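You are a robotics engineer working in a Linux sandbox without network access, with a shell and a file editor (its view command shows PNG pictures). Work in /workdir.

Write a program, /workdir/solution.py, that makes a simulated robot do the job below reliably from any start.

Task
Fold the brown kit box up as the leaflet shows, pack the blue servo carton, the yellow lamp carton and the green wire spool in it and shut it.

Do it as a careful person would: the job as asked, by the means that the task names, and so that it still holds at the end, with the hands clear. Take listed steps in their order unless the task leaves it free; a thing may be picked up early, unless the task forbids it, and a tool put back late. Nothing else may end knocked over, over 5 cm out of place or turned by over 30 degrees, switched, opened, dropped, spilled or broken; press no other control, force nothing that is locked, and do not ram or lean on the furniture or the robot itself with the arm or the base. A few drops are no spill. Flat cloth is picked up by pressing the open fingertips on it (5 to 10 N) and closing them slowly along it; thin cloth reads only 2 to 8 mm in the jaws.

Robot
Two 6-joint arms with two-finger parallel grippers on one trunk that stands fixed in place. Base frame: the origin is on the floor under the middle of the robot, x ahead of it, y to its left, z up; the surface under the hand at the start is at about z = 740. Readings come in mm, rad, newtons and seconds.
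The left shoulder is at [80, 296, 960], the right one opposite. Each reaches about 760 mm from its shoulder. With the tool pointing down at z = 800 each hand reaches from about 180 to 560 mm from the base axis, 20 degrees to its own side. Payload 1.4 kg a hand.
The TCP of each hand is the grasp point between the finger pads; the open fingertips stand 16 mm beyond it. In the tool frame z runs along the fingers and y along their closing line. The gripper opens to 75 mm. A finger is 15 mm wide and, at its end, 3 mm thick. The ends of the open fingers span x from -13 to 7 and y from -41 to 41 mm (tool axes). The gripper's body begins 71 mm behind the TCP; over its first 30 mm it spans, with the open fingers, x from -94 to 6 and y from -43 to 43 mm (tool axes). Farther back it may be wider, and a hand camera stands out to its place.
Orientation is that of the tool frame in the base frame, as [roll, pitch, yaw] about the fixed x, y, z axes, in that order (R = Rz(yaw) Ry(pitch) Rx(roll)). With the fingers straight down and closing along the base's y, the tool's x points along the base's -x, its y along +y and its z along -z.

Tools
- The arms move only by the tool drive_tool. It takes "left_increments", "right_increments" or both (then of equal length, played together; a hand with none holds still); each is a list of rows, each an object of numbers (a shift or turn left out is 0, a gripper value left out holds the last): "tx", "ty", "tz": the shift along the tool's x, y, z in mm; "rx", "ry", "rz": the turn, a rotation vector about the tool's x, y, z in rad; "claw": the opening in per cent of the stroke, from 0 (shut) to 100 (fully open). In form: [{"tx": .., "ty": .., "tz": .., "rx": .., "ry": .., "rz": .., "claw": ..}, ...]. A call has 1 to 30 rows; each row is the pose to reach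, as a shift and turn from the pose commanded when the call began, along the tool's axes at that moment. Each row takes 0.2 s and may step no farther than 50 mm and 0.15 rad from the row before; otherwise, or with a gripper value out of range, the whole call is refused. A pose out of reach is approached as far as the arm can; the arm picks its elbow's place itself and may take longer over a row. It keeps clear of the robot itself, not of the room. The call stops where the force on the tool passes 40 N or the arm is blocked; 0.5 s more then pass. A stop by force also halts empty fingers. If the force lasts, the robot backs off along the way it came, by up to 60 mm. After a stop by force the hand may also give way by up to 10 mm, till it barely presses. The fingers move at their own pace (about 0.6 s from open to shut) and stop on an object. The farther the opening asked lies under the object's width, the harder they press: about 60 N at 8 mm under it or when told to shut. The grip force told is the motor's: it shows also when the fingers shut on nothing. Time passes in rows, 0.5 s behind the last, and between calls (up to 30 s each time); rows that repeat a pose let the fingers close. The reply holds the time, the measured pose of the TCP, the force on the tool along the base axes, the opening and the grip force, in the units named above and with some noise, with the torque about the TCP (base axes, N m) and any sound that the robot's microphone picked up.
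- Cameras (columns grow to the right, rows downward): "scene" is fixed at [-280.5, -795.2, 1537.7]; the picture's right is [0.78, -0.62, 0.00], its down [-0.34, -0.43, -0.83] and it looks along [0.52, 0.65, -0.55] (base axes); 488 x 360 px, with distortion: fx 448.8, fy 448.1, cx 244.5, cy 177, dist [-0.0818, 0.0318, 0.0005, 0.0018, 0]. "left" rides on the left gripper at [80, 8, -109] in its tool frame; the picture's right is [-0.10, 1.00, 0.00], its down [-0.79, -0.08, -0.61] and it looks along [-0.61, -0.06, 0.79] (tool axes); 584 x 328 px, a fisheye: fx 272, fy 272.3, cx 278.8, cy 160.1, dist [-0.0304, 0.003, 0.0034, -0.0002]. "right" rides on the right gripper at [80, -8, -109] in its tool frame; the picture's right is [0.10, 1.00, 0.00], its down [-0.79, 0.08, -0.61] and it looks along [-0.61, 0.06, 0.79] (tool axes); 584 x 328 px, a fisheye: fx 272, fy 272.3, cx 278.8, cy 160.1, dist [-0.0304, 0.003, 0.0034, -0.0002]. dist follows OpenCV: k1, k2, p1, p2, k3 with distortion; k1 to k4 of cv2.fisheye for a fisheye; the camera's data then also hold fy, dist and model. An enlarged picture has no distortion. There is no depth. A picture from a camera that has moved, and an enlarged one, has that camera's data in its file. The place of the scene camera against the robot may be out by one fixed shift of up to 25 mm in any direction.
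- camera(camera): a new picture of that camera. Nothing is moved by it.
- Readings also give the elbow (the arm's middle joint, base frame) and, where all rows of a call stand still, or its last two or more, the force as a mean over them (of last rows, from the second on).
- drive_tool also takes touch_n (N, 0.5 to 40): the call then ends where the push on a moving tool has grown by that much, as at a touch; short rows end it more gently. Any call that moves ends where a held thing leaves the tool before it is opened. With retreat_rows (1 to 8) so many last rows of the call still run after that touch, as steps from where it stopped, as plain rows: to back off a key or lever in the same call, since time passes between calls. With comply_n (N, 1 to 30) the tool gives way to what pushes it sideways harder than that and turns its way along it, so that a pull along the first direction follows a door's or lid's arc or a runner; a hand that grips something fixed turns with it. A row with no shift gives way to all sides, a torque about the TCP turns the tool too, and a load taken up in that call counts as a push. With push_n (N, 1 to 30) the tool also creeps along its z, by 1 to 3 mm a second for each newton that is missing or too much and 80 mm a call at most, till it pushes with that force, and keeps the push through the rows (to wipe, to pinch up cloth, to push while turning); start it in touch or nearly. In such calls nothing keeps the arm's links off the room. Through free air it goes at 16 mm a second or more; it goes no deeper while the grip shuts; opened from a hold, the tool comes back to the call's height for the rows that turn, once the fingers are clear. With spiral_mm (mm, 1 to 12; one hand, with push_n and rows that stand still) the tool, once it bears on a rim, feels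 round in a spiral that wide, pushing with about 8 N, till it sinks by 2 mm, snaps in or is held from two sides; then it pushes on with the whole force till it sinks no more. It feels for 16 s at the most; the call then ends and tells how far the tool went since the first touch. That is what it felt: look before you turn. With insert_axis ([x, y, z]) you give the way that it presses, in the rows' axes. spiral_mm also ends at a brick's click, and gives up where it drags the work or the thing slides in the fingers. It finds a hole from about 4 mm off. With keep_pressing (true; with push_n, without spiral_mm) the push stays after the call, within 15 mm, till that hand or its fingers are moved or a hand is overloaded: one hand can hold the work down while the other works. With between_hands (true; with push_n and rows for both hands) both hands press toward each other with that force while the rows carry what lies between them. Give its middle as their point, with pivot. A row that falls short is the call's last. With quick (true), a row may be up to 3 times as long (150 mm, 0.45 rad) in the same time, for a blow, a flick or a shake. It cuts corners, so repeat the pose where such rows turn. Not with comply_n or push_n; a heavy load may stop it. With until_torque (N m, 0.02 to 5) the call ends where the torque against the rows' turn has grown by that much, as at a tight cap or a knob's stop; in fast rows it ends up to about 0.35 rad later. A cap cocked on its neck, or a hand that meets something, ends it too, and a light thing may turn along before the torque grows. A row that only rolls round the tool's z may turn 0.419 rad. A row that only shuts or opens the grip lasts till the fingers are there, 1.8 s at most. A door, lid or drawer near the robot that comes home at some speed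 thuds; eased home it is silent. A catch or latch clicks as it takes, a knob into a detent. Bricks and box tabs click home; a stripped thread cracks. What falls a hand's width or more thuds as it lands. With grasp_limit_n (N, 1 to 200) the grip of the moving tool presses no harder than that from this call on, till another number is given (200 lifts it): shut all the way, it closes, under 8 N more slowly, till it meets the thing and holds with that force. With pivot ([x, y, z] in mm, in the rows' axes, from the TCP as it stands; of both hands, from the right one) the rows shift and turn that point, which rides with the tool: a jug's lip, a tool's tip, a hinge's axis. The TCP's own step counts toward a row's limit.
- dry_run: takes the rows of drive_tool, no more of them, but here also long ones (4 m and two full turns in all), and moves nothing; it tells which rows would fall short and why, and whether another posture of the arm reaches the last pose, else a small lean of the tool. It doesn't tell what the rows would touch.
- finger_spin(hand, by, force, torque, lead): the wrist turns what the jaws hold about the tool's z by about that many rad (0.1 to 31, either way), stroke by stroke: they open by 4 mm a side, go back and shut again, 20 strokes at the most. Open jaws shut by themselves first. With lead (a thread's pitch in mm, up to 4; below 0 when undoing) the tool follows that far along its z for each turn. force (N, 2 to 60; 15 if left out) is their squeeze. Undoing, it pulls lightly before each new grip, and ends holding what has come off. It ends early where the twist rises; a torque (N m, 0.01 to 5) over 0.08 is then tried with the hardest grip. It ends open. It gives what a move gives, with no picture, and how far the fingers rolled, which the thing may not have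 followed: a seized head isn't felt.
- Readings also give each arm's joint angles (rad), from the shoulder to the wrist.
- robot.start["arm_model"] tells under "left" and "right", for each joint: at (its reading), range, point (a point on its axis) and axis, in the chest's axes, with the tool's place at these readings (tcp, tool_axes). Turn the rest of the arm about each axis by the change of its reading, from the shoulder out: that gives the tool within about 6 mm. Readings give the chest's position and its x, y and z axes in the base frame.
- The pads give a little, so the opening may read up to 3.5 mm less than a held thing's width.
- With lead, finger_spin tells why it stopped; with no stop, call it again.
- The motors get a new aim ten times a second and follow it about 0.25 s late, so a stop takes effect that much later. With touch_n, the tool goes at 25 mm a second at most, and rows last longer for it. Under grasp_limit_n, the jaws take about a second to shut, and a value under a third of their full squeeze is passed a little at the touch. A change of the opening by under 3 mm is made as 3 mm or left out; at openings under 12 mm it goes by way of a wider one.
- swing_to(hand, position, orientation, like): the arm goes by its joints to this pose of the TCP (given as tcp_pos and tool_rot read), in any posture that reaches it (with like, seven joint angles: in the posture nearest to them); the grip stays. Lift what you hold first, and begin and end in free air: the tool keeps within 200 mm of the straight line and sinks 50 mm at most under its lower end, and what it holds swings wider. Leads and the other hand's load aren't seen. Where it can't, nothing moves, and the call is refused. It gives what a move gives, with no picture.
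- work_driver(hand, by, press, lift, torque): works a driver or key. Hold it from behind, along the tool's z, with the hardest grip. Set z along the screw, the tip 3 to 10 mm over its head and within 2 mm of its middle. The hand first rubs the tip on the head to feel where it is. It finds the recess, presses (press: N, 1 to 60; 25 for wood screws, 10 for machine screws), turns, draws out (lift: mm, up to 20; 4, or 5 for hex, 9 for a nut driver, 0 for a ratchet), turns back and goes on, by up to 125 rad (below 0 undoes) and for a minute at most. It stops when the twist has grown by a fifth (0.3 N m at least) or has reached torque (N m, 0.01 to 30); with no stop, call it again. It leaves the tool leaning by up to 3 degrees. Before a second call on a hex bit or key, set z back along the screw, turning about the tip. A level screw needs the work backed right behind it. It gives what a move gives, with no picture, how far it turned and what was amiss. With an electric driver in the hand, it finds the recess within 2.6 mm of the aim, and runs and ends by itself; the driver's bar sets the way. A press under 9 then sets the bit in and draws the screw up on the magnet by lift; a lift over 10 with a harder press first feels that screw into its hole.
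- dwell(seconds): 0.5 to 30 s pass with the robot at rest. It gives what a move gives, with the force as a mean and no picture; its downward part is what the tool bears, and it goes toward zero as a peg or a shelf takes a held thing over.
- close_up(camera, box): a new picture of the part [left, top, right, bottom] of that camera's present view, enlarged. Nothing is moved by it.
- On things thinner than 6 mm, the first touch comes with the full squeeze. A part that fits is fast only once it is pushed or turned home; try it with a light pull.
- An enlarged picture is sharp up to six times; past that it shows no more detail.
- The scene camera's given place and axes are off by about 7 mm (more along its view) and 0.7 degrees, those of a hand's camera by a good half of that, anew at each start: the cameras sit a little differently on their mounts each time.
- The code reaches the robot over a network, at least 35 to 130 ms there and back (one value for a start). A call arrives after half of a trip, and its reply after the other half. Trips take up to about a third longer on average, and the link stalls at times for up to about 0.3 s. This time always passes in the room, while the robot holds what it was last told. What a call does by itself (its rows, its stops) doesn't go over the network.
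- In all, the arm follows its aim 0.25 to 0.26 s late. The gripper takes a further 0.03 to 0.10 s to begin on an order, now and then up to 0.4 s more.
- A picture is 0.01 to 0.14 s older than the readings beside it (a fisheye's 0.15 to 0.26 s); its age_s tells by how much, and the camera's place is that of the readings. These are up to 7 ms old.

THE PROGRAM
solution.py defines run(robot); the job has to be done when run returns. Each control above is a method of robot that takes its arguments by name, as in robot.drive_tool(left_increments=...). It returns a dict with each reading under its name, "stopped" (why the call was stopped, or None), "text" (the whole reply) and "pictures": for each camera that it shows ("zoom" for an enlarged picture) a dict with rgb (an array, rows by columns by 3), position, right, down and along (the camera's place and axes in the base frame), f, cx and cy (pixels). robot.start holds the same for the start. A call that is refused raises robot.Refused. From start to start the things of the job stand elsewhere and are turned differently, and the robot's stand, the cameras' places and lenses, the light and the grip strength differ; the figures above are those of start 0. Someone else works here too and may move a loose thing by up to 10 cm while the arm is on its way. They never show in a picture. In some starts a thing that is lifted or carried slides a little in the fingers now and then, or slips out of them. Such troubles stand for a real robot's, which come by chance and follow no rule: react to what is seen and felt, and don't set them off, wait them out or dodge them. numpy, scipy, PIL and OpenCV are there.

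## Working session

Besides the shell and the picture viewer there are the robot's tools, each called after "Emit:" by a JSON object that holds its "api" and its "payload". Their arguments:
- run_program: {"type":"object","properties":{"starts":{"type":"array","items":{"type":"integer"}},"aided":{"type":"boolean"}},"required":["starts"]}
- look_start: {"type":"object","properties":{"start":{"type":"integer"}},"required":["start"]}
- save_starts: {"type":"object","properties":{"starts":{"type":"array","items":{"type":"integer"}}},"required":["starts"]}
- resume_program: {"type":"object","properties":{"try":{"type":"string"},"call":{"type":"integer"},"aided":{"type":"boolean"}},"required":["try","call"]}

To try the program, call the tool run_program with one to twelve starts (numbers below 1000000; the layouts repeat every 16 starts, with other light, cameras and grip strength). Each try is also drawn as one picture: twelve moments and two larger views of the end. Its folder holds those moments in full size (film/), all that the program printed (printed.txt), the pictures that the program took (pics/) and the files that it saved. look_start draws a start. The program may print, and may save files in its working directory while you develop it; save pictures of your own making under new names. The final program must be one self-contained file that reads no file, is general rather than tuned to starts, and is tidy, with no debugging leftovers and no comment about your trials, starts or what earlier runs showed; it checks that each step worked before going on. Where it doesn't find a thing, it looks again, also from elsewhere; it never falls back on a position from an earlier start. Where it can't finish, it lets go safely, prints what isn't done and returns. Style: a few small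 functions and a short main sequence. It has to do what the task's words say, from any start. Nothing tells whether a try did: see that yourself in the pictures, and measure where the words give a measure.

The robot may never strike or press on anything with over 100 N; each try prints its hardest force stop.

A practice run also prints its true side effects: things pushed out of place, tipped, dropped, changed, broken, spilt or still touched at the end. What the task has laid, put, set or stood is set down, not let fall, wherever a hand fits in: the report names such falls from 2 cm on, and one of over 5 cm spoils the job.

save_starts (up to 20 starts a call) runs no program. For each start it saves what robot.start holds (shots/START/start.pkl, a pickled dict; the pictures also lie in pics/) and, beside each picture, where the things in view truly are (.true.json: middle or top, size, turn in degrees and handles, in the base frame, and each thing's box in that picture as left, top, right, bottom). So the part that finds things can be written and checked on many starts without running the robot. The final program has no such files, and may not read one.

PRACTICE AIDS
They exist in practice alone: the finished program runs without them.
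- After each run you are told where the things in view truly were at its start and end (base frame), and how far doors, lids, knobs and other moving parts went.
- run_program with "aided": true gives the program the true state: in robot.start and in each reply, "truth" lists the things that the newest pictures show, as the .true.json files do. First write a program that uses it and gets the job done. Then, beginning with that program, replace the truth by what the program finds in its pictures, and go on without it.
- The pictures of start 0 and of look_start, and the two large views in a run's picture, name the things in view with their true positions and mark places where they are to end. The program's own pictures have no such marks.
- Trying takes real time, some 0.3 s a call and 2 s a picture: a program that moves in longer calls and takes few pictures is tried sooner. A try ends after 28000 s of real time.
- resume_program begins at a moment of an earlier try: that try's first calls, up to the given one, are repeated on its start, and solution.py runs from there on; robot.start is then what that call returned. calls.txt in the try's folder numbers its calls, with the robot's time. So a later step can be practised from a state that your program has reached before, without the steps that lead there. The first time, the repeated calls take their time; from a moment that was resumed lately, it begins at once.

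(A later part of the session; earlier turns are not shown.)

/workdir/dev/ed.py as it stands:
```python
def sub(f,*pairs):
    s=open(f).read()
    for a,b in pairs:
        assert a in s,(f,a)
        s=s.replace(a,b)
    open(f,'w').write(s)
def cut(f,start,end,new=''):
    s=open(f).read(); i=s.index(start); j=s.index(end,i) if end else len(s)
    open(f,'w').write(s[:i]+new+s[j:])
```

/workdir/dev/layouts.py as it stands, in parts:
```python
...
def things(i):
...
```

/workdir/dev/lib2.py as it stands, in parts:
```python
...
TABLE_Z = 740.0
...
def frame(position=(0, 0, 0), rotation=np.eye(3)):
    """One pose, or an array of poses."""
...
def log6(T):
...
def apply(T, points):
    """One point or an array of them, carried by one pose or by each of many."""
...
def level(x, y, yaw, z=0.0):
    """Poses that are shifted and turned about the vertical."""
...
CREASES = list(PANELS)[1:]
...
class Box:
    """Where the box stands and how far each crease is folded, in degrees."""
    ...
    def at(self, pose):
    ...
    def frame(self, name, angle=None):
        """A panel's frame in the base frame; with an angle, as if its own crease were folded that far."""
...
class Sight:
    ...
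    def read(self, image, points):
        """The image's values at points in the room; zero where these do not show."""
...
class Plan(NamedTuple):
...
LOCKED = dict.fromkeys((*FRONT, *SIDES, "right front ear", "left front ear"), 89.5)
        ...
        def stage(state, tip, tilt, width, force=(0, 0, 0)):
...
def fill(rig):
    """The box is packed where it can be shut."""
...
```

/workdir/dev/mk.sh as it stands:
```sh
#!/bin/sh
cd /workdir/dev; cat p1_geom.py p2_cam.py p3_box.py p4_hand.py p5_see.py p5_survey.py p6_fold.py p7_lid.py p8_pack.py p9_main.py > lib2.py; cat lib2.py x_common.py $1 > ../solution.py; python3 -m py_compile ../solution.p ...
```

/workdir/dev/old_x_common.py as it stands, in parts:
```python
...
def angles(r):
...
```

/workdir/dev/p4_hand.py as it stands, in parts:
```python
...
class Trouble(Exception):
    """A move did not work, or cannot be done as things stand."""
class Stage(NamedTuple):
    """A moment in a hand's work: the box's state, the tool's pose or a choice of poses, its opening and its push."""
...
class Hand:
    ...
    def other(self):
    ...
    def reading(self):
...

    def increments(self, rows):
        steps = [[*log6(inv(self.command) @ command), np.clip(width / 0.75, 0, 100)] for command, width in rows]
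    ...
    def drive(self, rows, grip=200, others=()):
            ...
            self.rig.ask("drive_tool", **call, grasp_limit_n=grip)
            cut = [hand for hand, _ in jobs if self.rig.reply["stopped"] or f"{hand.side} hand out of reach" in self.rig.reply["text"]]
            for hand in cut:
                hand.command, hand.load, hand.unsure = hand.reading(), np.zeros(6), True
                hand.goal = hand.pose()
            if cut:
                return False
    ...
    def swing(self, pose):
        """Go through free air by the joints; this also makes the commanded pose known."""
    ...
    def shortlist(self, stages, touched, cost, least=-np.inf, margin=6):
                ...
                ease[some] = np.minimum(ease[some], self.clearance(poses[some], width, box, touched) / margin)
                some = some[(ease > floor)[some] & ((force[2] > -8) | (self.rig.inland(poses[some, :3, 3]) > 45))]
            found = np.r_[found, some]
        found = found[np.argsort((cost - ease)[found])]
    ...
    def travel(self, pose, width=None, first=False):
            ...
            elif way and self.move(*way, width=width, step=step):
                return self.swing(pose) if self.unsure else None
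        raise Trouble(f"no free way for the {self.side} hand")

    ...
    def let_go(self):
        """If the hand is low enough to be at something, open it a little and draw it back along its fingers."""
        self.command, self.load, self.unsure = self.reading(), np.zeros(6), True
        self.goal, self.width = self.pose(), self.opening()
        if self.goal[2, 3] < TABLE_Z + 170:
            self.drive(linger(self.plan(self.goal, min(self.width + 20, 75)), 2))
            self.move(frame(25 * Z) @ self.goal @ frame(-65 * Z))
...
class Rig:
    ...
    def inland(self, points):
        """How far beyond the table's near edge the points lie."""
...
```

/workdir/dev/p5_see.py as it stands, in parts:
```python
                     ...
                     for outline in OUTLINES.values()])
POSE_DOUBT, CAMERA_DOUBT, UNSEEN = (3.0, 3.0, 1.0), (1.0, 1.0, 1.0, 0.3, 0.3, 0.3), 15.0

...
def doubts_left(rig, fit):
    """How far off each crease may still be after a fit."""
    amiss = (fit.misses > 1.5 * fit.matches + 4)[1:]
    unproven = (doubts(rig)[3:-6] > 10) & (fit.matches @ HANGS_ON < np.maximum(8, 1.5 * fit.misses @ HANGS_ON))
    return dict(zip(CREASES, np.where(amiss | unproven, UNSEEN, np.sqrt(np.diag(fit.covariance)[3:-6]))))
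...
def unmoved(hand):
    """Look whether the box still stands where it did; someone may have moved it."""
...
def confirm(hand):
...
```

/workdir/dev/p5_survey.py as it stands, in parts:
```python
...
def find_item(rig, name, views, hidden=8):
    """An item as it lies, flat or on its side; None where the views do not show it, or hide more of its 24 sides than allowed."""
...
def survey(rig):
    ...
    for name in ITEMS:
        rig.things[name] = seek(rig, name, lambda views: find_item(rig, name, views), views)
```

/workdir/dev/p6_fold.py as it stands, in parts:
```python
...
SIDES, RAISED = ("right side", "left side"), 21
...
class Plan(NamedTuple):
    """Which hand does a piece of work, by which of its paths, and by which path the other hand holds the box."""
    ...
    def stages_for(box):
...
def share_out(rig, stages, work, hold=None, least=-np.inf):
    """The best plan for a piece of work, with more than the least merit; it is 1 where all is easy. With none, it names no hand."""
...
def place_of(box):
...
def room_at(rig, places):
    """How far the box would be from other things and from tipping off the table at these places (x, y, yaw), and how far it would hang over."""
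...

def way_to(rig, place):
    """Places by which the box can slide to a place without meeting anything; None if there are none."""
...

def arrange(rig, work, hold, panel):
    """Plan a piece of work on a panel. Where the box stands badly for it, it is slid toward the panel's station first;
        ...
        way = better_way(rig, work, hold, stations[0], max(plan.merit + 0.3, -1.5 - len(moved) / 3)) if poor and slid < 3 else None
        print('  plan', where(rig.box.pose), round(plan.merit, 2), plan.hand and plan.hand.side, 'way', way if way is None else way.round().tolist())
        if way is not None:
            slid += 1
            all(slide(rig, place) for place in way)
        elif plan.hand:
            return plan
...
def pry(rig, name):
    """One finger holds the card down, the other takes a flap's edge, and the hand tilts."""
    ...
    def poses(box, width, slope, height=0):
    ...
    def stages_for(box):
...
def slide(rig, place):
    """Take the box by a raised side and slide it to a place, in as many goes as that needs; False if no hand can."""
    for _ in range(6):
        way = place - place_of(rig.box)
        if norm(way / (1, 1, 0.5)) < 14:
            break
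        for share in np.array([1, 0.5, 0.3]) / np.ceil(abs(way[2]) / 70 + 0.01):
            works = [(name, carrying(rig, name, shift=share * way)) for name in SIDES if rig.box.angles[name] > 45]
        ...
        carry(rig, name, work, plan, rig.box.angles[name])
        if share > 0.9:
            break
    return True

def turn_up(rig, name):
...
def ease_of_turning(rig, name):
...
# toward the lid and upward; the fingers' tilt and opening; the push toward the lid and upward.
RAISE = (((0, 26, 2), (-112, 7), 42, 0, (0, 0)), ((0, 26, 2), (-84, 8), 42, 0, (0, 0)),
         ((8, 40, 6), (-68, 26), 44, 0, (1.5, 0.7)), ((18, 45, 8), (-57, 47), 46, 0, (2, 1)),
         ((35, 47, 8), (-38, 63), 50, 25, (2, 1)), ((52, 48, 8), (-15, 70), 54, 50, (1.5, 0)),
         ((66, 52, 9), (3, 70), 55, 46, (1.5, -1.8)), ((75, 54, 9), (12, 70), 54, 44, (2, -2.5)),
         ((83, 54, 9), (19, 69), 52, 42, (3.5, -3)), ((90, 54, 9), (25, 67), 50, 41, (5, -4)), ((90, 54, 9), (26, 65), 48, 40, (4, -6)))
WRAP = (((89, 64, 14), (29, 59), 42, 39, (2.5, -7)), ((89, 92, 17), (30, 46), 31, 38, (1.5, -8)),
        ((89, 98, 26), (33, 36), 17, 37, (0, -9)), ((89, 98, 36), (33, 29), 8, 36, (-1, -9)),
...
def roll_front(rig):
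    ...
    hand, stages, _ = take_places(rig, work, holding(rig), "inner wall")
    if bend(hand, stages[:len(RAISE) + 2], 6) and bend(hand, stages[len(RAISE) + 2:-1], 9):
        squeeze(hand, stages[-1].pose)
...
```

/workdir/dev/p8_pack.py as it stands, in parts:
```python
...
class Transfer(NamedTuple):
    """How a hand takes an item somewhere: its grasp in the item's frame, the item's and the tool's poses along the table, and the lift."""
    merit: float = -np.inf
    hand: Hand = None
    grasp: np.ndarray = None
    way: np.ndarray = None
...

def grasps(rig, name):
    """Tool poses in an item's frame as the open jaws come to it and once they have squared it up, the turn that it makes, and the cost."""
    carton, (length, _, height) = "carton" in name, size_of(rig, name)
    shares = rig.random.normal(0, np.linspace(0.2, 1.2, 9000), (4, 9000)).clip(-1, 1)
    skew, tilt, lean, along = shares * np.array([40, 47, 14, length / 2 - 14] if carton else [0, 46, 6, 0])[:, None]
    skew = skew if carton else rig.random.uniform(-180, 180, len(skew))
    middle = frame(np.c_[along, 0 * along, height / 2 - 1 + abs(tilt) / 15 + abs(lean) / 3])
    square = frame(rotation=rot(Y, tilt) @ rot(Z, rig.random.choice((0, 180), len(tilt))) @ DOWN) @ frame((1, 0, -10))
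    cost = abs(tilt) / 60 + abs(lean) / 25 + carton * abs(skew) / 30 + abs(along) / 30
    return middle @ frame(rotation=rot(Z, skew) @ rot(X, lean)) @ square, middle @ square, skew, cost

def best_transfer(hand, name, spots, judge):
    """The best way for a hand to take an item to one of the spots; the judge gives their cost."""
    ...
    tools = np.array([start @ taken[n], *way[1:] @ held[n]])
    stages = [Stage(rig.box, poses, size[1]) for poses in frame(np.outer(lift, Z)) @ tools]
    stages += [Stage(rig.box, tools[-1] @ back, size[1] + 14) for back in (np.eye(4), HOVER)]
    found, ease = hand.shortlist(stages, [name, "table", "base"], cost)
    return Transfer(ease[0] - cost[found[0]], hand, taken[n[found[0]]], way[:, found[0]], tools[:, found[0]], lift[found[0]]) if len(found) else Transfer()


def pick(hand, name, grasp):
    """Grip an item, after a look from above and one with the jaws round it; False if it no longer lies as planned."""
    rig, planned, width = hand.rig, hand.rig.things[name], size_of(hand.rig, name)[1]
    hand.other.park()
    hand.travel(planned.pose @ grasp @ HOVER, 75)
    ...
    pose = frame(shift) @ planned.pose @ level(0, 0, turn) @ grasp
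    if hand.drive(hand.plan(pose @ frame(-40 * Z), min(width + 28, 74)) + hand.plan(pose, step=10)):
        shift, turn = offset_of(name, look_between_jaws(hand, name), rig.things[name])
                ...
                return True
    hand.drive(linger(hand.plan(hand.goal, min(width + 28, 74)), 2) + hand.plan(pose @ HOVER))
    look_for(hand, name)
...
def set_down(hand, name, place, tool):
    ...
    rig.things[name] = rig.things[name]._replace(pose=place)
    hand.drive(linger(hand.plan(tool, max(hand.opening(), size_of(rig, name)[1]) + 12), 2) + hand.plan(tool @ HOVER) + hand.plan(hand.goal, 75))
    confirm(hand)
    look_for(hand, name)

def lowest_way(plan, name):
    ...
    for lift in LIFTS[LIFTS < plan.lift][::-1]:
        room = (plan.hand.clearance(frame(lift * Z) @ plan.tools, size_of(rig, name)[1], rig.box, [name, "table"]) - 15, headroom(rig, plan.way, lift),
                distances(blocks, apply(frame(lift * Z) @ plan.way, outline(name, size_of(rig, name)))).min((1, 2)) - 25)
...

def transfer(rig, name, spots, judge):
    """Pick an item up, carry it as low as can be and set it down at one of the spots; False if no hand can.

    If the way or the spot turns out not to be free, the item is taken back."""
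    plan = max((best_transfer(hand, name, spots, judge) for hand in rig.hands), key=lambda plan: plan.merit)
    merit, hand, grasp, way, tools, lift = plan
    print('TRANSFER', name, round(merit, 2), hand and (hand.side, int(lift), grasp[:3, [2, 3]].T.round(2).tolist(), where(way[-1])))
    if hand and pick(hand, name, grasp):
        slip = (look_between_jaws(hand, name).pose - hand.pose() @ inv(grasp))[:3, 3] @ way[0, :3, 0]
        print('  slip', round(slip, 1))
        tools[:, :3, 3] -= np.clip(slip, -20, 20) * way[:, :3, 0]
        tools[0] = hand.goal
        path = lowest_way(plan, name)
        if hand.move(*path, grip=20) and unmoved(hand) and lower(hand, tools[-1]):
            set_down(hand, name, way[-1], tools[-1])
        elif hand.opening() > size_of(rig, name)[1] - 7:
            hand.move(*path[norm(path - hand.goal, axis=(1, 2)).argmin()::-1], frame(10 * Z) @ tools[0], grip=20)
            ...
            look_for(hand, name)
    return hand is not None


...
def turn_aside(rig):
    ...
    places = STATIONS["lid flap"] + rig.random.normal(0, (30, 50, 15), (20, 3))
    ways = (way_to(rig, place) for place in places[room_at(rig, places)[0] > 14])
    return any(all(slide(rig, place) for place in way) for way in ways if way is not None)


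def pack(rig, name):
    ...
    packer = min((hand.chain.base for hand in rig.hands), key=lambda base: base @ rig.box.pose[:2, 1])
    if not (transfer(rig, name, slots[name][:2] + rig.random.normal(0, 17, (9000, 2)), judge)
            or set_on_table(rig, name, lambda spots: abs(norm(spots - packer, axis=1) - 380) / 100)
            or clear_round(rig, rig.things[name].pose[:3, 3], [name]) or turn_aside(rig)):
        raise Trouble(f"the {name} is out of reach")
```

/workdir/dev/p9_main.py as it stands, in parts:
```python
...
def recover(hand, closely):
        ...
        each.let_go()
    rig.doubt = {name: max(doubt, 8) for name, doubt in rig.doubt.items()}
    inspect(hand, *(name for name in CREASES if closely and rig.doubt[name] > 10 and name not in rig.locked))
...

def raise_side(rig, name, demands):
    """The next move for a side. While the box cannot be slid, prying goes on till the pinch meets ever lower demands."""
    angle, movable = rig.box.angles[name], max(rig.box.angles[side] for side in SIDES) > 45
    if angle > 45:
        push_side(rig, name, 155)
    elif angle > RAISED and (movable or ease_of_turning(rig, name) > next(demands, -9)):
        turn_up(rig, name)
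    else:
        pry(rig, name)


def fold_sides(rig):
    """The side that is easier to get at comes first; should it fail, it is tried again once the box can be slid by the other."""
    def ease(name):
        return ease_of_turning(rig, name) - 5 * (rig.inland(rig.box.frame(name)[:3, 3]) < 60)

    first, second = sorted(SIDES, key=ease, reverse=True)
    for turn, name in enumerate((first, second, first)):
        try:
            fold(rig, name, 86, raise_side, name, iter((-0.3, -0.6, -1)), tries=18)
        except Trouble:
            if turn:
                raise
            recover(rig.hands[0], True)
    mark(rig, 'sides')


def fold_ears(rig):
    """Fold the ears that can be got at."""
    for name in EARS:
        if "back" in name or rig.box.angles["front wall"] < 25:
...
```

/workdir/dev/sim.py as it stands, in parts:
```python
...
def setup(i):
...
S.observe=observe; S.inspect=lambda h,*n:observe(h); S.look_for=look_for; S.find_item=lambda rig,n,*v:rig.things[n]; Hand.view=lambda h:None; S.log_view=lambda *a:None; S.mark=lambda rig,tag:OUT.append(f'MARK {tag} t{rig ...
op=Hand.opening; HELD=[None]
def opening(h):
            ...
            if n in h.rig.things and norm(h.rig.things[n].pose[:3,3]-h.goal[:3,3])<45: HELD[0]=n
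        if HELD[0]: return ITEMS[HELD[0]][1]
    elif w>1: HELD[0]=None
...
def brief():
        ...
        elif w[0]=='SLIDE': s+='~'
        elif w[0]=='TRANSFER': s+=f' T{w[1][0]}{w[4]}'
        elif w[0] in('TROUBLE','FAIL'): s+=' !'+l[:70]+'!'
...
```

```bash
cd /workdir/dev; for f in p4_hand p5_see p5_survey p6_fold p7_lid p8_pack p9_main; do cp $f.py old_${f}_072.py; done; grep -n "FINGER_" p2_cam.py | head -3
cat > e4.py <<'E'
from ed import *
# A: stops and drift
sub('p4_hand.py',
('''            cut = [hand for hand, _ in jobs if self.rig.reply["stopped"] or f"{hand.side} hand out of reach" in self.rig.reply["text"]]
            for hand in cut:
                hand.command, hand.load, hand.unsure = hand.reading(), np.zeros(6), True
                hand.goal = hand.pose()
''','''            cut = [hand for hand in self.rig.hands if self.rig.reply["stopped"] or f"{hand.side} hand out of reach" in self.rig.reply["text"]]
            for hand in cut:
                hand.take_bearings()
'''),
('''    def increments(self, rows):''','''    def take_bearings(self):
        """After a stop, the commanded pose is about the measured one."""
        self.command, self.load, self.unsure = self.reading(), np.zeros(6), True
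        self.goal = self.pose()

    def increments(self, rows):'''),
('''        self.command, self.load, self.unsure = self.reading(), np.zeros(6), True
        self.goal, self.width = self.pose(), self.opening()
        if self.goal[2, 3] < TABLE_Z + 170:
''','''        self.take_bearings()
        self.width = self.opening()
        if self.goal[2, 3] < TABLE_Z + 170:
'''),
('''                return self.swing(pose) if self.unsure else None
''','''                if norm(self.pose()[:3, 3] - pose[:3, 3]) > 9: print('  ASTRAY', self.side, log6(inv(self.pose()) @ pose) * [1, 1, 1, 57, 57, 57], self.unsure)
                return self.swing(pose) if self.unsure or norm(self.pose()[:3, 3] - pose[:3, 3]) > 15 else None
'''),
('''                some = some[(ease > floor)[some] & ((force[2] > -8) | (self.rig.inland(poses[some, :3, 3]) > 45))]
''','''                backed = self.rig.inland(apply(poses[some], (width / 2 * Y, -width / 2 * Y))).max(-1) > 45
                some = some[(ease > floor)[some] & (backed | (force[2] > -8))]
'''))
# C: roll
cut('p6_fold.py','RAISE = (','WRAP = (','''RAISE = (((0, 26, 2), (-112, 7), 42, 0, (0, 0)), ((0, 26, 2), (-84, 8), 42, 0, (0, 0)),
         ((2, 50, 6), (-58, 9), 42, 0, (1, 0.5)), ((20, 42, 6), (-51, 27), 46, 0, (2, 1.2)),
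         ((38, 42, 6), (-39, 43), 50, 0, (2.4, 1.4)), ((54, 44, 7), (-24, 55), 54, 46, (2.8, 0.8)),
         ((66, 48, 8), (-8, 63), 55, 46, (2.5, -0.5)), ((76, 52, 9), (7, 67), 54, 44, (2.5, -2)),
         ((83, 54, 9), (19, 69), 52, 42, (3.5, -3)), ((90, 54, 9), (25, 67), 50, 41, (5, -4)), ((90, 54, 9), (26, 65), 48, 40, (4, -6)))
''')
sub('p6_fold.py',('bend(hand, stages[:len(RAISE) + 2], 6) and','bend(hand, stages[:len(RAISE) + 2], 6, slack=22) and'))
# D: ways
cut('p6_fold.py','def way_to(rig, place):','def arrange(','''def length_of(way):
    return norm(np.diff(way, axis=0) * (1, 1, 2), axis=1).sum() + 100 * len(way)


def way_to(rig, ways, place):
    """The shortest way on which the box can slide to a place without meeting anything, by branching off one of these; else None."""
    nearest = sorted(ways, key=lambda way: norm(np.subtract(way[-1], place) * (1, 1, 3)))[:4]
    trunks = sorted({way[:count + 1] for way in nearest for count in range(len(way))})
    room = room_at(rig, np.linspace([way[-1] for way in trunks], place, 22))[0]
    return min(((*way, tuple(place)) for way, free in zip(trunks, room.T) if free.min() > min(12, free[0] - 1)), key=length_of, default=None)


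def open_ways(rig):
    """Ways on which the box can slide about the table, each as the places (x, y, yaw) that it passes."""
    start = place_of(rig.box)
    stops = np.vstack([rig.random.normal(start, (25, 50, 15), (60, 3)), rig.random.uniform((280, -400, -70), (490, 400, 250), (1500, 3))])
    stops, ways = sorted(stops[room_at(rig, stops)[0] > 14][:170], key=lambda stop: length_of([start, stop])), [(tuple(start),)]
    for _ in range(3):
        reached = {way[-1] for way in ways}
        for stop in (stop for stop in stops if tuple(stop) not in reached):
            ways += filter(None, [way_to(rig, ways, stop)])
    return ways


def better_way(rig, work, hold, station, merit):
    """The way to a place near the station where a piece of work has more than this merit; None if there is none."""
    offsets = rig.random.normal(0, (45, 70, 20), (900, 3)) * np.linspace(0, 2, 900)[:, None]
    free, overhang = room_at(rig, station + offsets)
    cost = norm(offsets / (250, 350, 130), axis=1) + overhang / 800 + (50 - free).clip(0) / 120
    stages, ways, best = work.stages_for(rig.box), open_ways(rig), None
    for judged, n in enumerate([n for n in np.argsort(cost) if free[n] > 14][:200]):
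        pose, way = level(*(station + offsets[n]), TABLE_Z), way_to(rig, ways, station + offsets[n])
        moved = [stage._replace(box=stage.box.at(pose), pose=pose @ inv(rig.box.pose) @ stage.pose) for stage in stages]
        plan = share_out(rig, moved, work, hold, merit + (len(way) - 2) / 8) if way else Plan()
        if plan.hand:
            best, merit = way, plan.merit - (len(way) - 2) / 8 + 0.1
        if best and merit > 0.5 - judged / 80:
            break
    return best


''')
sub('p6_fold.py',("""'way', way if way is None else way.round().tolist())
        if way is not None:
            slid += 1
            all(slide(rig, place) for place in way)
""","""'way', way and np.round(way[1:]).tolist())
        if way:
            slid += 1
            all(slide(rig, place) for place in way[1:])
"""),
('''        way = place - place_of(rig.box)
        if norm(way / (1, 1, 0.5)) < 14:
            break
''','''        way = place - place_of(rig.box)
'''),
('''        if share > 0.9:
            break
''','''        if share > 0.9 or norm((place - place_of(rig.box)) * (1, 1, 2)) < 14:
            break
'''))
sub('p8_pack.py',('''    ways = (way_to(rig, place) for place in places[room_at(rig, places)[0] > 14])
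    return any(all(slide(rig, place) for place in way) for way in ways if way is not None)
''','''    ways = open_ways(rig)
    return any(all(slide(rig, place) for place in way[1:]) for way in (way_to(rig, ways, place) for place in places) if way)
'''))
# E: sides
cut('p9_main.py','def raise_side(','def fold_ears(','''def raise_side(rig, name, demands):
    """The next move for a side. Prying goes on till the pinch meets ever lower demands, the sooner if the box can be slid for it."""
    angle, movable = rig.box.angles[name], max(rig.box.angles[side] for side in SIDES) > 45
    if angle > 45:
        push_side(rig, name, 155)
    elif angle > RAISED and max(ease_of_turning(rig, name), (angle - 35) / 15 if movable else -9) > next(demands, -9):
        turn_up(rig, name)
    else:
        pry(rig, name)


def fold_sides(rig):
    """The side that is easier to get at comes first; should it fail, it is tried again after the other."""
    def ease(name):
        return ease_of_turning(rig, name) - 5 * (rig.inland(rig.box.frame(name)[:3, 3]) < 60)

    waiting = sorted(SIDES, key=ease, reverse=True)
    for _ in range(6):
        name = waiting.pop(0)
        try:
            fold(rig, name, 86, raise_side, name, iter((-0.3, -0.6, -1)), tries=11)
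        except Trouble:
            waiting.append(name)
            recover(rig.hands[0], True)
        if not waiting:
            return mark(rig, 'sides')
    raise Trouble("raising the sides")


''')
# F
sub('p5_survey.py',('lambda views: find_item(rig, name, views), views)','lambda views: find_item(rig, name, views) or find_item(rig, name, views[-1:]), views)'))
# H
sub('p5_see.py',('''    amiss = (fit.misses > 1.5 * fit.matches + 4)[1:]
''','''    amiss = (fit.misses > 1.5 * fit.matches + 4)[1:] & [abs(rig.box.angles[name]) > FLAT for name in CREASES]
'''),('''POSE_DOUBT, CAMERA_DOUBT, UNSEEN = (3.0, 3.0, 1.0), (1.0, 1.0, 1.0, 0.3, 0.3, 0.3), 15.0''','''POSE_DOUBT, CAMERA_DOUBT, UNSEEN, FLAT = (3.0, 3.0, 1.0), (1.0, 1.0, 1.0, 0.3, 0.3, 0.3), 15.0, 7.0'''))
sub('p9_main.py',('{name: max(doubt, 8) for name, doubt in rig.doubt.items()}','{name: max(doubt, 8 if abs(rig.box.angles[name]) > FLAT else 3) for name, doubt in rig.doubt.items()}'))
# G
sub('p8_pack.py',
('''    """How a hand takes an item somewhere: its grasp in the item's frame, the item's and the tool's poses along the table, and the lift."""
    merit: float = -np.inf
    hand: Hand = None
''','''    """How a hand takes an item somewhere: along which of its axes the jaws close, the grasp in its frame,
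    the item's and the tool's poses along the table, and the lift."""
    merit: float = -np.inf
    hand: Hand = None
    axis: int = 1
'''),
('''def grasps(rig, name):''','''def grasps(rig, name, axis):'''),
('''    carton, (length, _, height) = "carton" in name, size_of(rig, name)
''','''    carton, (width, length, height) = "carton" in name, size_of(rig, name)[[axis, 1 - axis, 2]]
'''),
('''np.array([40, 47, 14, length / 2 - 14] if carton else [0, 46, 6, 0])''','''np.array([35 * axis, 47, 6 + 8 * axis, length / 2 - 14] if carton else [0, 46, 6, 0])'''),
('''    middle = frame(np.c_[along,''','''    middle = level(0, 0, 90 - 90 * axis) @ frame(np.c_[along,'''),
('''carton * abs(skew) / 30 + abs(along) / 30''','''carton * (skew / 20) ** 2 + abs(along) / 30 + 12 / (77 - width)'''),
('''def best_transfer(hand, name, spots, judge):''','''def best_transfer(hand, name, axis, spots, judge):'''),
('''grasps(rig, name)
    picks = [Stage(rig.box, start @ taken @ back, min(size[1] + 28, 74))''','''grasps(rig, name, axis)
    picks = [Stage(rig.box, start @ taken @ back, min(size[axis] + 28, 75))'''),
('''Stage(rig.box, poses, size[1]) for poses''','''Stage(rig.box, poses, size[axis]) for poses'''),
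('''tools[-1] @ back, size[1] + 14)''','''tools[-1] @ back, min(size[axis] + 14, 75))'''),
('''    return Transfer(ease[0] - cost[found[0]], hand, taken[n[found[0]]], way[:, found[0]], tools[:, found[0]], lift[found[0]]) if len(found) else Transfer()
''','''    return next((Transfer(own - cost[k], hand, axis, taken[n[k]], way[:, k], tools[:, k], lift[k]) for k, own in zip(found, ease)), Transfer())
'''),
('''def pick(hand, name, grasp):''','''def pick(hand, name, grasp, width):'''),
('''    rig, planned, width = hand.rig, hand.rig.things[name], size_of(hand.rig, name)[1]
''','''    rig, planned, wide = hand.rig, hand.rig.things[name], min(width + 28, 75)
'''),
('''hand.plan(pose @ frame(-40 * Z), min(width + 28, 74)) + hand.plan(pose, step=10)''','''hand.plan(frame(30 * Z) @ pose, wide) + hand.plan(pose, step=8)'''),
('''hand.plan(hand.goal, min(width + 28, 74)), 2) + hand.plan(pose @ HOVER))''','''hand.plan(hand.goal, wide), 2) + hand.plan(frame(30 * Z) @ pose) + hand.plan(pose @ HOVER))'''),
('''hand.plan(tool, max(hand.opening(), size_of(rig, name)[1]) + 12), 2) + hand.plan(tool @ HOVER) + hand.plan(hand.goal, 75))
    confirm(hand)
''','''hand.plan(tool, min(hand.opening() + 13, 75)), 2) + hand.plan(tool @ HOVER) + hand.plan(hand.goal, 75))
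    if leeway(rig, name, place) > 0:
        confirm(hand)
'''),
('''size_of(rig, name)[1], rig.box, [name, "table"])''','''size_of(rig, name)[plan.axis], rig.box, [name, "table"])'''),
('''    plan = max((best_transfer(hand, name, spots, judge) for hand in rig.hands), key=lambda plan: plan.merit)
    merit, hand, grasp, way, tools, lift = plan
    print('TRANSFER', name, round(merit, 2), hand and (hand.side, int(lift), grasp[:3, [2, 3]].T.round(2).tolist(), where(way[-1])))
    if hand and pick(hand, name, grasp):
        slip = (look_between_jaws(hand, name).pose - hand.pose() @ inv(grasp))[:3, 3] @ way[0, :3, 0]
''','''    plans = [best_transfer(hand, name, axis, spots, judge) for hand in rig.hands for axis in ((0, 1) if "carton" in name else (1,))]
    _, hand, axis, grasp, way, tools, _ = plan = max(plans, key=lambda plan: plan.merit)
    print('TRANSFER', name, round(plan.merit, 2), hand and (hand.side, axis, int(plan.lift), grasp[:3, [2, 3]].T.round(2).tolist(), where(way[-1])))
    if hand and pick(hand, name, grasp, size_of(rig, name)[axis]):
        slip = (look_between_jaws(hand, name).pose - hand.pose() @ inv(grasp))[:3, 3] @ way[0, :3, 1 - axis]
'''),
('''* way[:, :3, 0]''','''* way[:, :3, 1 - axis]'''),
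('''and unmoved(hand) and lower(''','''and (leeway(rig, name, way[-1]) < 0 or unmoved(hand)) and lower('''),
('''elif hand.opening() > size_of(rig, name)[1] - 7:''','''elif hand.opening() > size_of(rig, name)[axis] - 7:'''))
E
python3 e4.py && ./mk.sh x24.py && sed -i 's/if HELD\[0\]: return ITEMS\[HELD\[0\]\]\[1\]/if HELD[0]: return GW[0]/; s/^op=Hand.opening; HELD=\[None\]/op=Hand.opening; HELD=[None]; GW=[0]; pk=S.pick\ndef pick(h,n,g,w): GW[0]=w; return pk(h,n,g,w)\nS.pick=pick/' sim.py && sed -i "s/s+=f' T{w\[1\]\[0\]}{w\[4\]}'/s+=f' T{w[1][0]}{w[4]}'+('L' if ', 0, ' in l[:60] else '')/" sim.py; export OMP_NUM_THREADS=1; (timeout 550 python3 sim.py 14 > a.out 2>&1 &) ; timeout 550 python3 sim.py 8; sleep 20; cat a.out
```

```text
73:TIP_Z, FINGER_EDGE_X = 16.0, 6.2
74:FINGER_SLOPE = ((-35, -25, -15, -5, 5, 14), (-45.0, -37.85, -31.35, -24.95, -18.2, -9.8))
75:FINGER_THICKNESS = ((-45, -32, -20, -9, -2, 5, 14), (20.3, 14.9, 9.8, 6.0, 4.9, 3.65, 2.05))
8  PRls:1.0r PRls:1.0r PRls:1.0r PRls:1.0r TUls:0.1r PUls:X>[345,-129,155]~:-0.4r PRrs:0.9r PRrs:0.9r PRrs:0.9r PRrs:0.9r TUrs:X>[391,-85,173]~:0.2r PUrs:X Ty0.5:X>[405,-286,210]~~:-1.1r PUlbe:X>[373,-123,175]~:0.2r PUrfe:-1.2l>[366,-97,157]~:0.2l PUrbe:X>[384,-188,202]~:0.6r PUlfe:-0.3l>[381,33,179]~~:-0.0l PRiw:0.9l PRiw:0.9l PRiw:0.9l RO:0.5l SE:1.0l PRlf:1.0r PRlf:1.0r PRlf:1.0r RAL:0.5r TWrlw:X>[425,30,52]~~~:-0.1l TWllw:X>[410,-24,129]~~:0.2r TWlf:X>[417,-38,97]~:0.2l:X>[410,-20,175]~~:0.8r Tb-1.61L Ty-0.47 Tg0.43 SH:0.8r MARK end t915 cpu137
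```

```bash
cd /workdir/dev; export OMP_NUM_THREADS=1; (timeout 400 python3 sim.py 9 > b.out 2>&1 &) ; sleep 150; cat a.out b.out
```

```text
14  PRrs:0.6l PRrs:0.6l PRrs:0.6l TUrs:-0.2l PUrs:-0.0l PRls:0.3r PRls:0.3r PRls:0.3r PRls:0.3r TUls:-1.0r>[395,-78,153]~:0.2r PUls:-0.4r>[402,-79,139]~:-0.0r PUlbe:-0.0r PUrfe:0.5l PUrbe:X>[393,-94,195]~:0.1r PUlfe:-0.6l>[379,-29,198]~:-0.2l PRiw:-0.0r PRiw:0.0r PRiw:0.1r RO:-0.6l>[400,-40,180]~:-0.0l SE:1.0l PRlf:1.0r PRlf:1.0r PRlf:1.0r RAL:0.4r TWrlw:X>[455,31,50]~~:-0.0l TWllw:X>[435,-26,130]~~:0.6r TWlf:X>[436,-19,101]~:0.2l:X>[410,-20,175]~~:0.8r Tb-1.64 Ty-8.35L Tg-2.2 SH:0.8r MARK end t888 cpu181
9  PRrs:0.4l PRrs:0.4l PRrs:0.4l TUrs:-0.2l PUrs:0.3r PRls:-0.2l PRls:-0.2l PRls:-0.2l PRls:-0.2l TUls:X>[401,-90,159]~:0.2r PUls:X>[401,-98,165]~:-0.3r PUlbe:0.1r PUrfe:0.5l PUrbe:X>[415,-47,201]~:0.7r PUlfe:-0.8l>[414,-45,205]~:0.1l PRiw:0.0r PRiw:0.0r PRiw:-0.0r RO:-0.1l SE:1.0l PRlf:0.9r PRlf:0.9r PRlf:0.9r RAL:X>[401,-12,180]~:0.5r TWrlw:X>[449,56,47]~~:0.1l TWllw:X>[434,-28,131]~~:0.5r TWlf:X>[453,-47,105]~:0.4l:X>[410,-20,175]~~:0.8r Tb-1.76 Ty-1.53 Tg-0.01 SH:0.8r MARK end t877 cpu74
```

```bash
cd /workdir/dev; cat > e5.py <<'E'
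from ed import *
sub('p8_pack.py',
('def transfer(rig, name, spots, judge):','def transfer(rig, name, spots, judge, least=-np.inf):'),
('''set it down at one of the spots; False if no hand can.
''','''set it down at one of the spots; False if no plan has the least merit.
'''),
('''    if hand and pick(''','''    if plan.merit > least and pick('''),
('''    return hand is not None
''','''    return plan.merit > least
'''),
('''    if not (transfer(rig, name, slots[name][:2] + rig.random.normal(0, 17, (9000, 2)), judge)
            or set_on_table(rig, name, lambda spots: abs(norm(spots - packer, axis=1) - 380) / 100)
            or clear_round(rig, rig.things[name].pose[:3, 3], [name]) or turn_aside(rig)):
''','''    inside, place = slots[name][:2] + rig.random.normal(0, 17, (9000, 2)), rig.things[name].pose[:3, 3]
    if not (transfer(rig, name, inside, judge, -4 if norm(place[:2] - packer) > 520 else -np.inf)
            or set_on_table(rig, name, lambda spots: abs(norm(spots - packer, axis=1) - 380) / 100)
            or transfer(rig, name, inside, judge) or clear_round(rig, place, [name]) or turn_aside(rig)):
'''))
E
python3 e5.py; ./mk.sh x24.py; cat > t58.py <<'E'
from sim import *
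class R(Fake):
    def dwell(s,**k): return s.r
rig=setup(14); rig.box=Box(level(410,-20,175,740),{**LOCKED,'back wall':42,'lid':25,'lid flap':58,'right lid wing':88,'left lid wing':88,'right back ear':92,'left back ear':92}); rig.locked=LOCKED
fill(rig); print(*[l for l in OUT if 'TRANS' in l or 'TROU' in l],sep='\n')
E
export OMP_NUM_THREADS=1; sed -i 's/^    def dwell.*//; s/^class R.*//' t58.py; timeout 500 python3 -c "
import builtins
exec(open('t58.py').read().replace('print(','builtins.print('))"; cat sm.sh
```

```text
TRANSFER blue servo carton -1.49 ('left', 1, 60, [[-0.42, -0.03, -0.91], [4.93, 0.28, 20.74]], '(442,-58,88)')
TRANSFER yellow lamp carton -5.15 ('left', 0, 60, [[-0.04, -0.73, -0.68], [0.4, 7.74, 19.45]], '(371,-37,334)')
TRANSFER yellow lamp carton -3.17 ('left', 0, 60, [[-0.07, -0.73, -0.68], [0.64, 11.02, 20.19]], '(441,256,126)')
TRANSFER yellow lamp carton -0.37 ('left', 1, 60, [[-0.37, 0.0, -0.93], [5.11, -0.0, 19.71]], '(372,-48,137)')
TRANSFER green wire spool -0.69 ('left', 1, 60, [[0.61, 0.06, -0.79], [-6.87, -0.71, 19.93]], '(399,6,258)')
#!/bin/sh
r=$1; shift
for n in "$@"; do echo "== $n: $(grep -E "^(MARK|TROUBLE|DONE|TRANSFER)" /workdir/runs/${r}_start$n/dev.txt | awk '/^MARK/{printf "%s@%d ",$2,$3; next} /^TRANSFER/{printf "T%s%s ",substr($2,1,1),$5; next} /^DONE/{printf "DONE "; next} {printf "[%s] ",substr($0,9,40)}')"; done
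```

```bash
cd /workdir/dev && ./mk.sh x24.py && python3 -m py_compile ../solution.py && wc -l ../solution.py p*.py x_common.py x24.py && cat x24.py && cat sm.sh
```

```text
  2226 ../solution.py
   191 p1_geom.py
   107 p2_cam.py
    78 p3_box.py
   250 p4_hand.py
   350 p5_see.py
   193 p5_survey.py
   514 p6_fold.py
   109 p7_lid.py
   217 p8_pack.py
   126 p9_main.py
    86 x_common.py
     5 x24.py
  4452 total
def main(robot):
    rig=new_rig(robot); survey(rig); print('edge',where(rig.edge)); mark(rig,'surveyed')
    for step in (fold_sides,fold_front,fold_lid,fill,shut): step(rig)
    for hand in rig.hands: hand.park()
    print('DONE',show(truth(rig)))
#!/bin/sh
r=$1; shift
for n in "$@"; do echo "== $n: $(grep -E "^(MARK|TROUBLE|DONE|TRANSFER)" /workdir/runs/${r}_start$n/dev.txt | awk '/^MARK/{printf "%s@%d ",$2,$3; next} /^TRANSFER/{printf "T%s%s ",substr($2,1,1),$5; next} /^DONE/{printf "DONE "; next} {printf "[%s] ",substr($0,9,40)}')"; done
```

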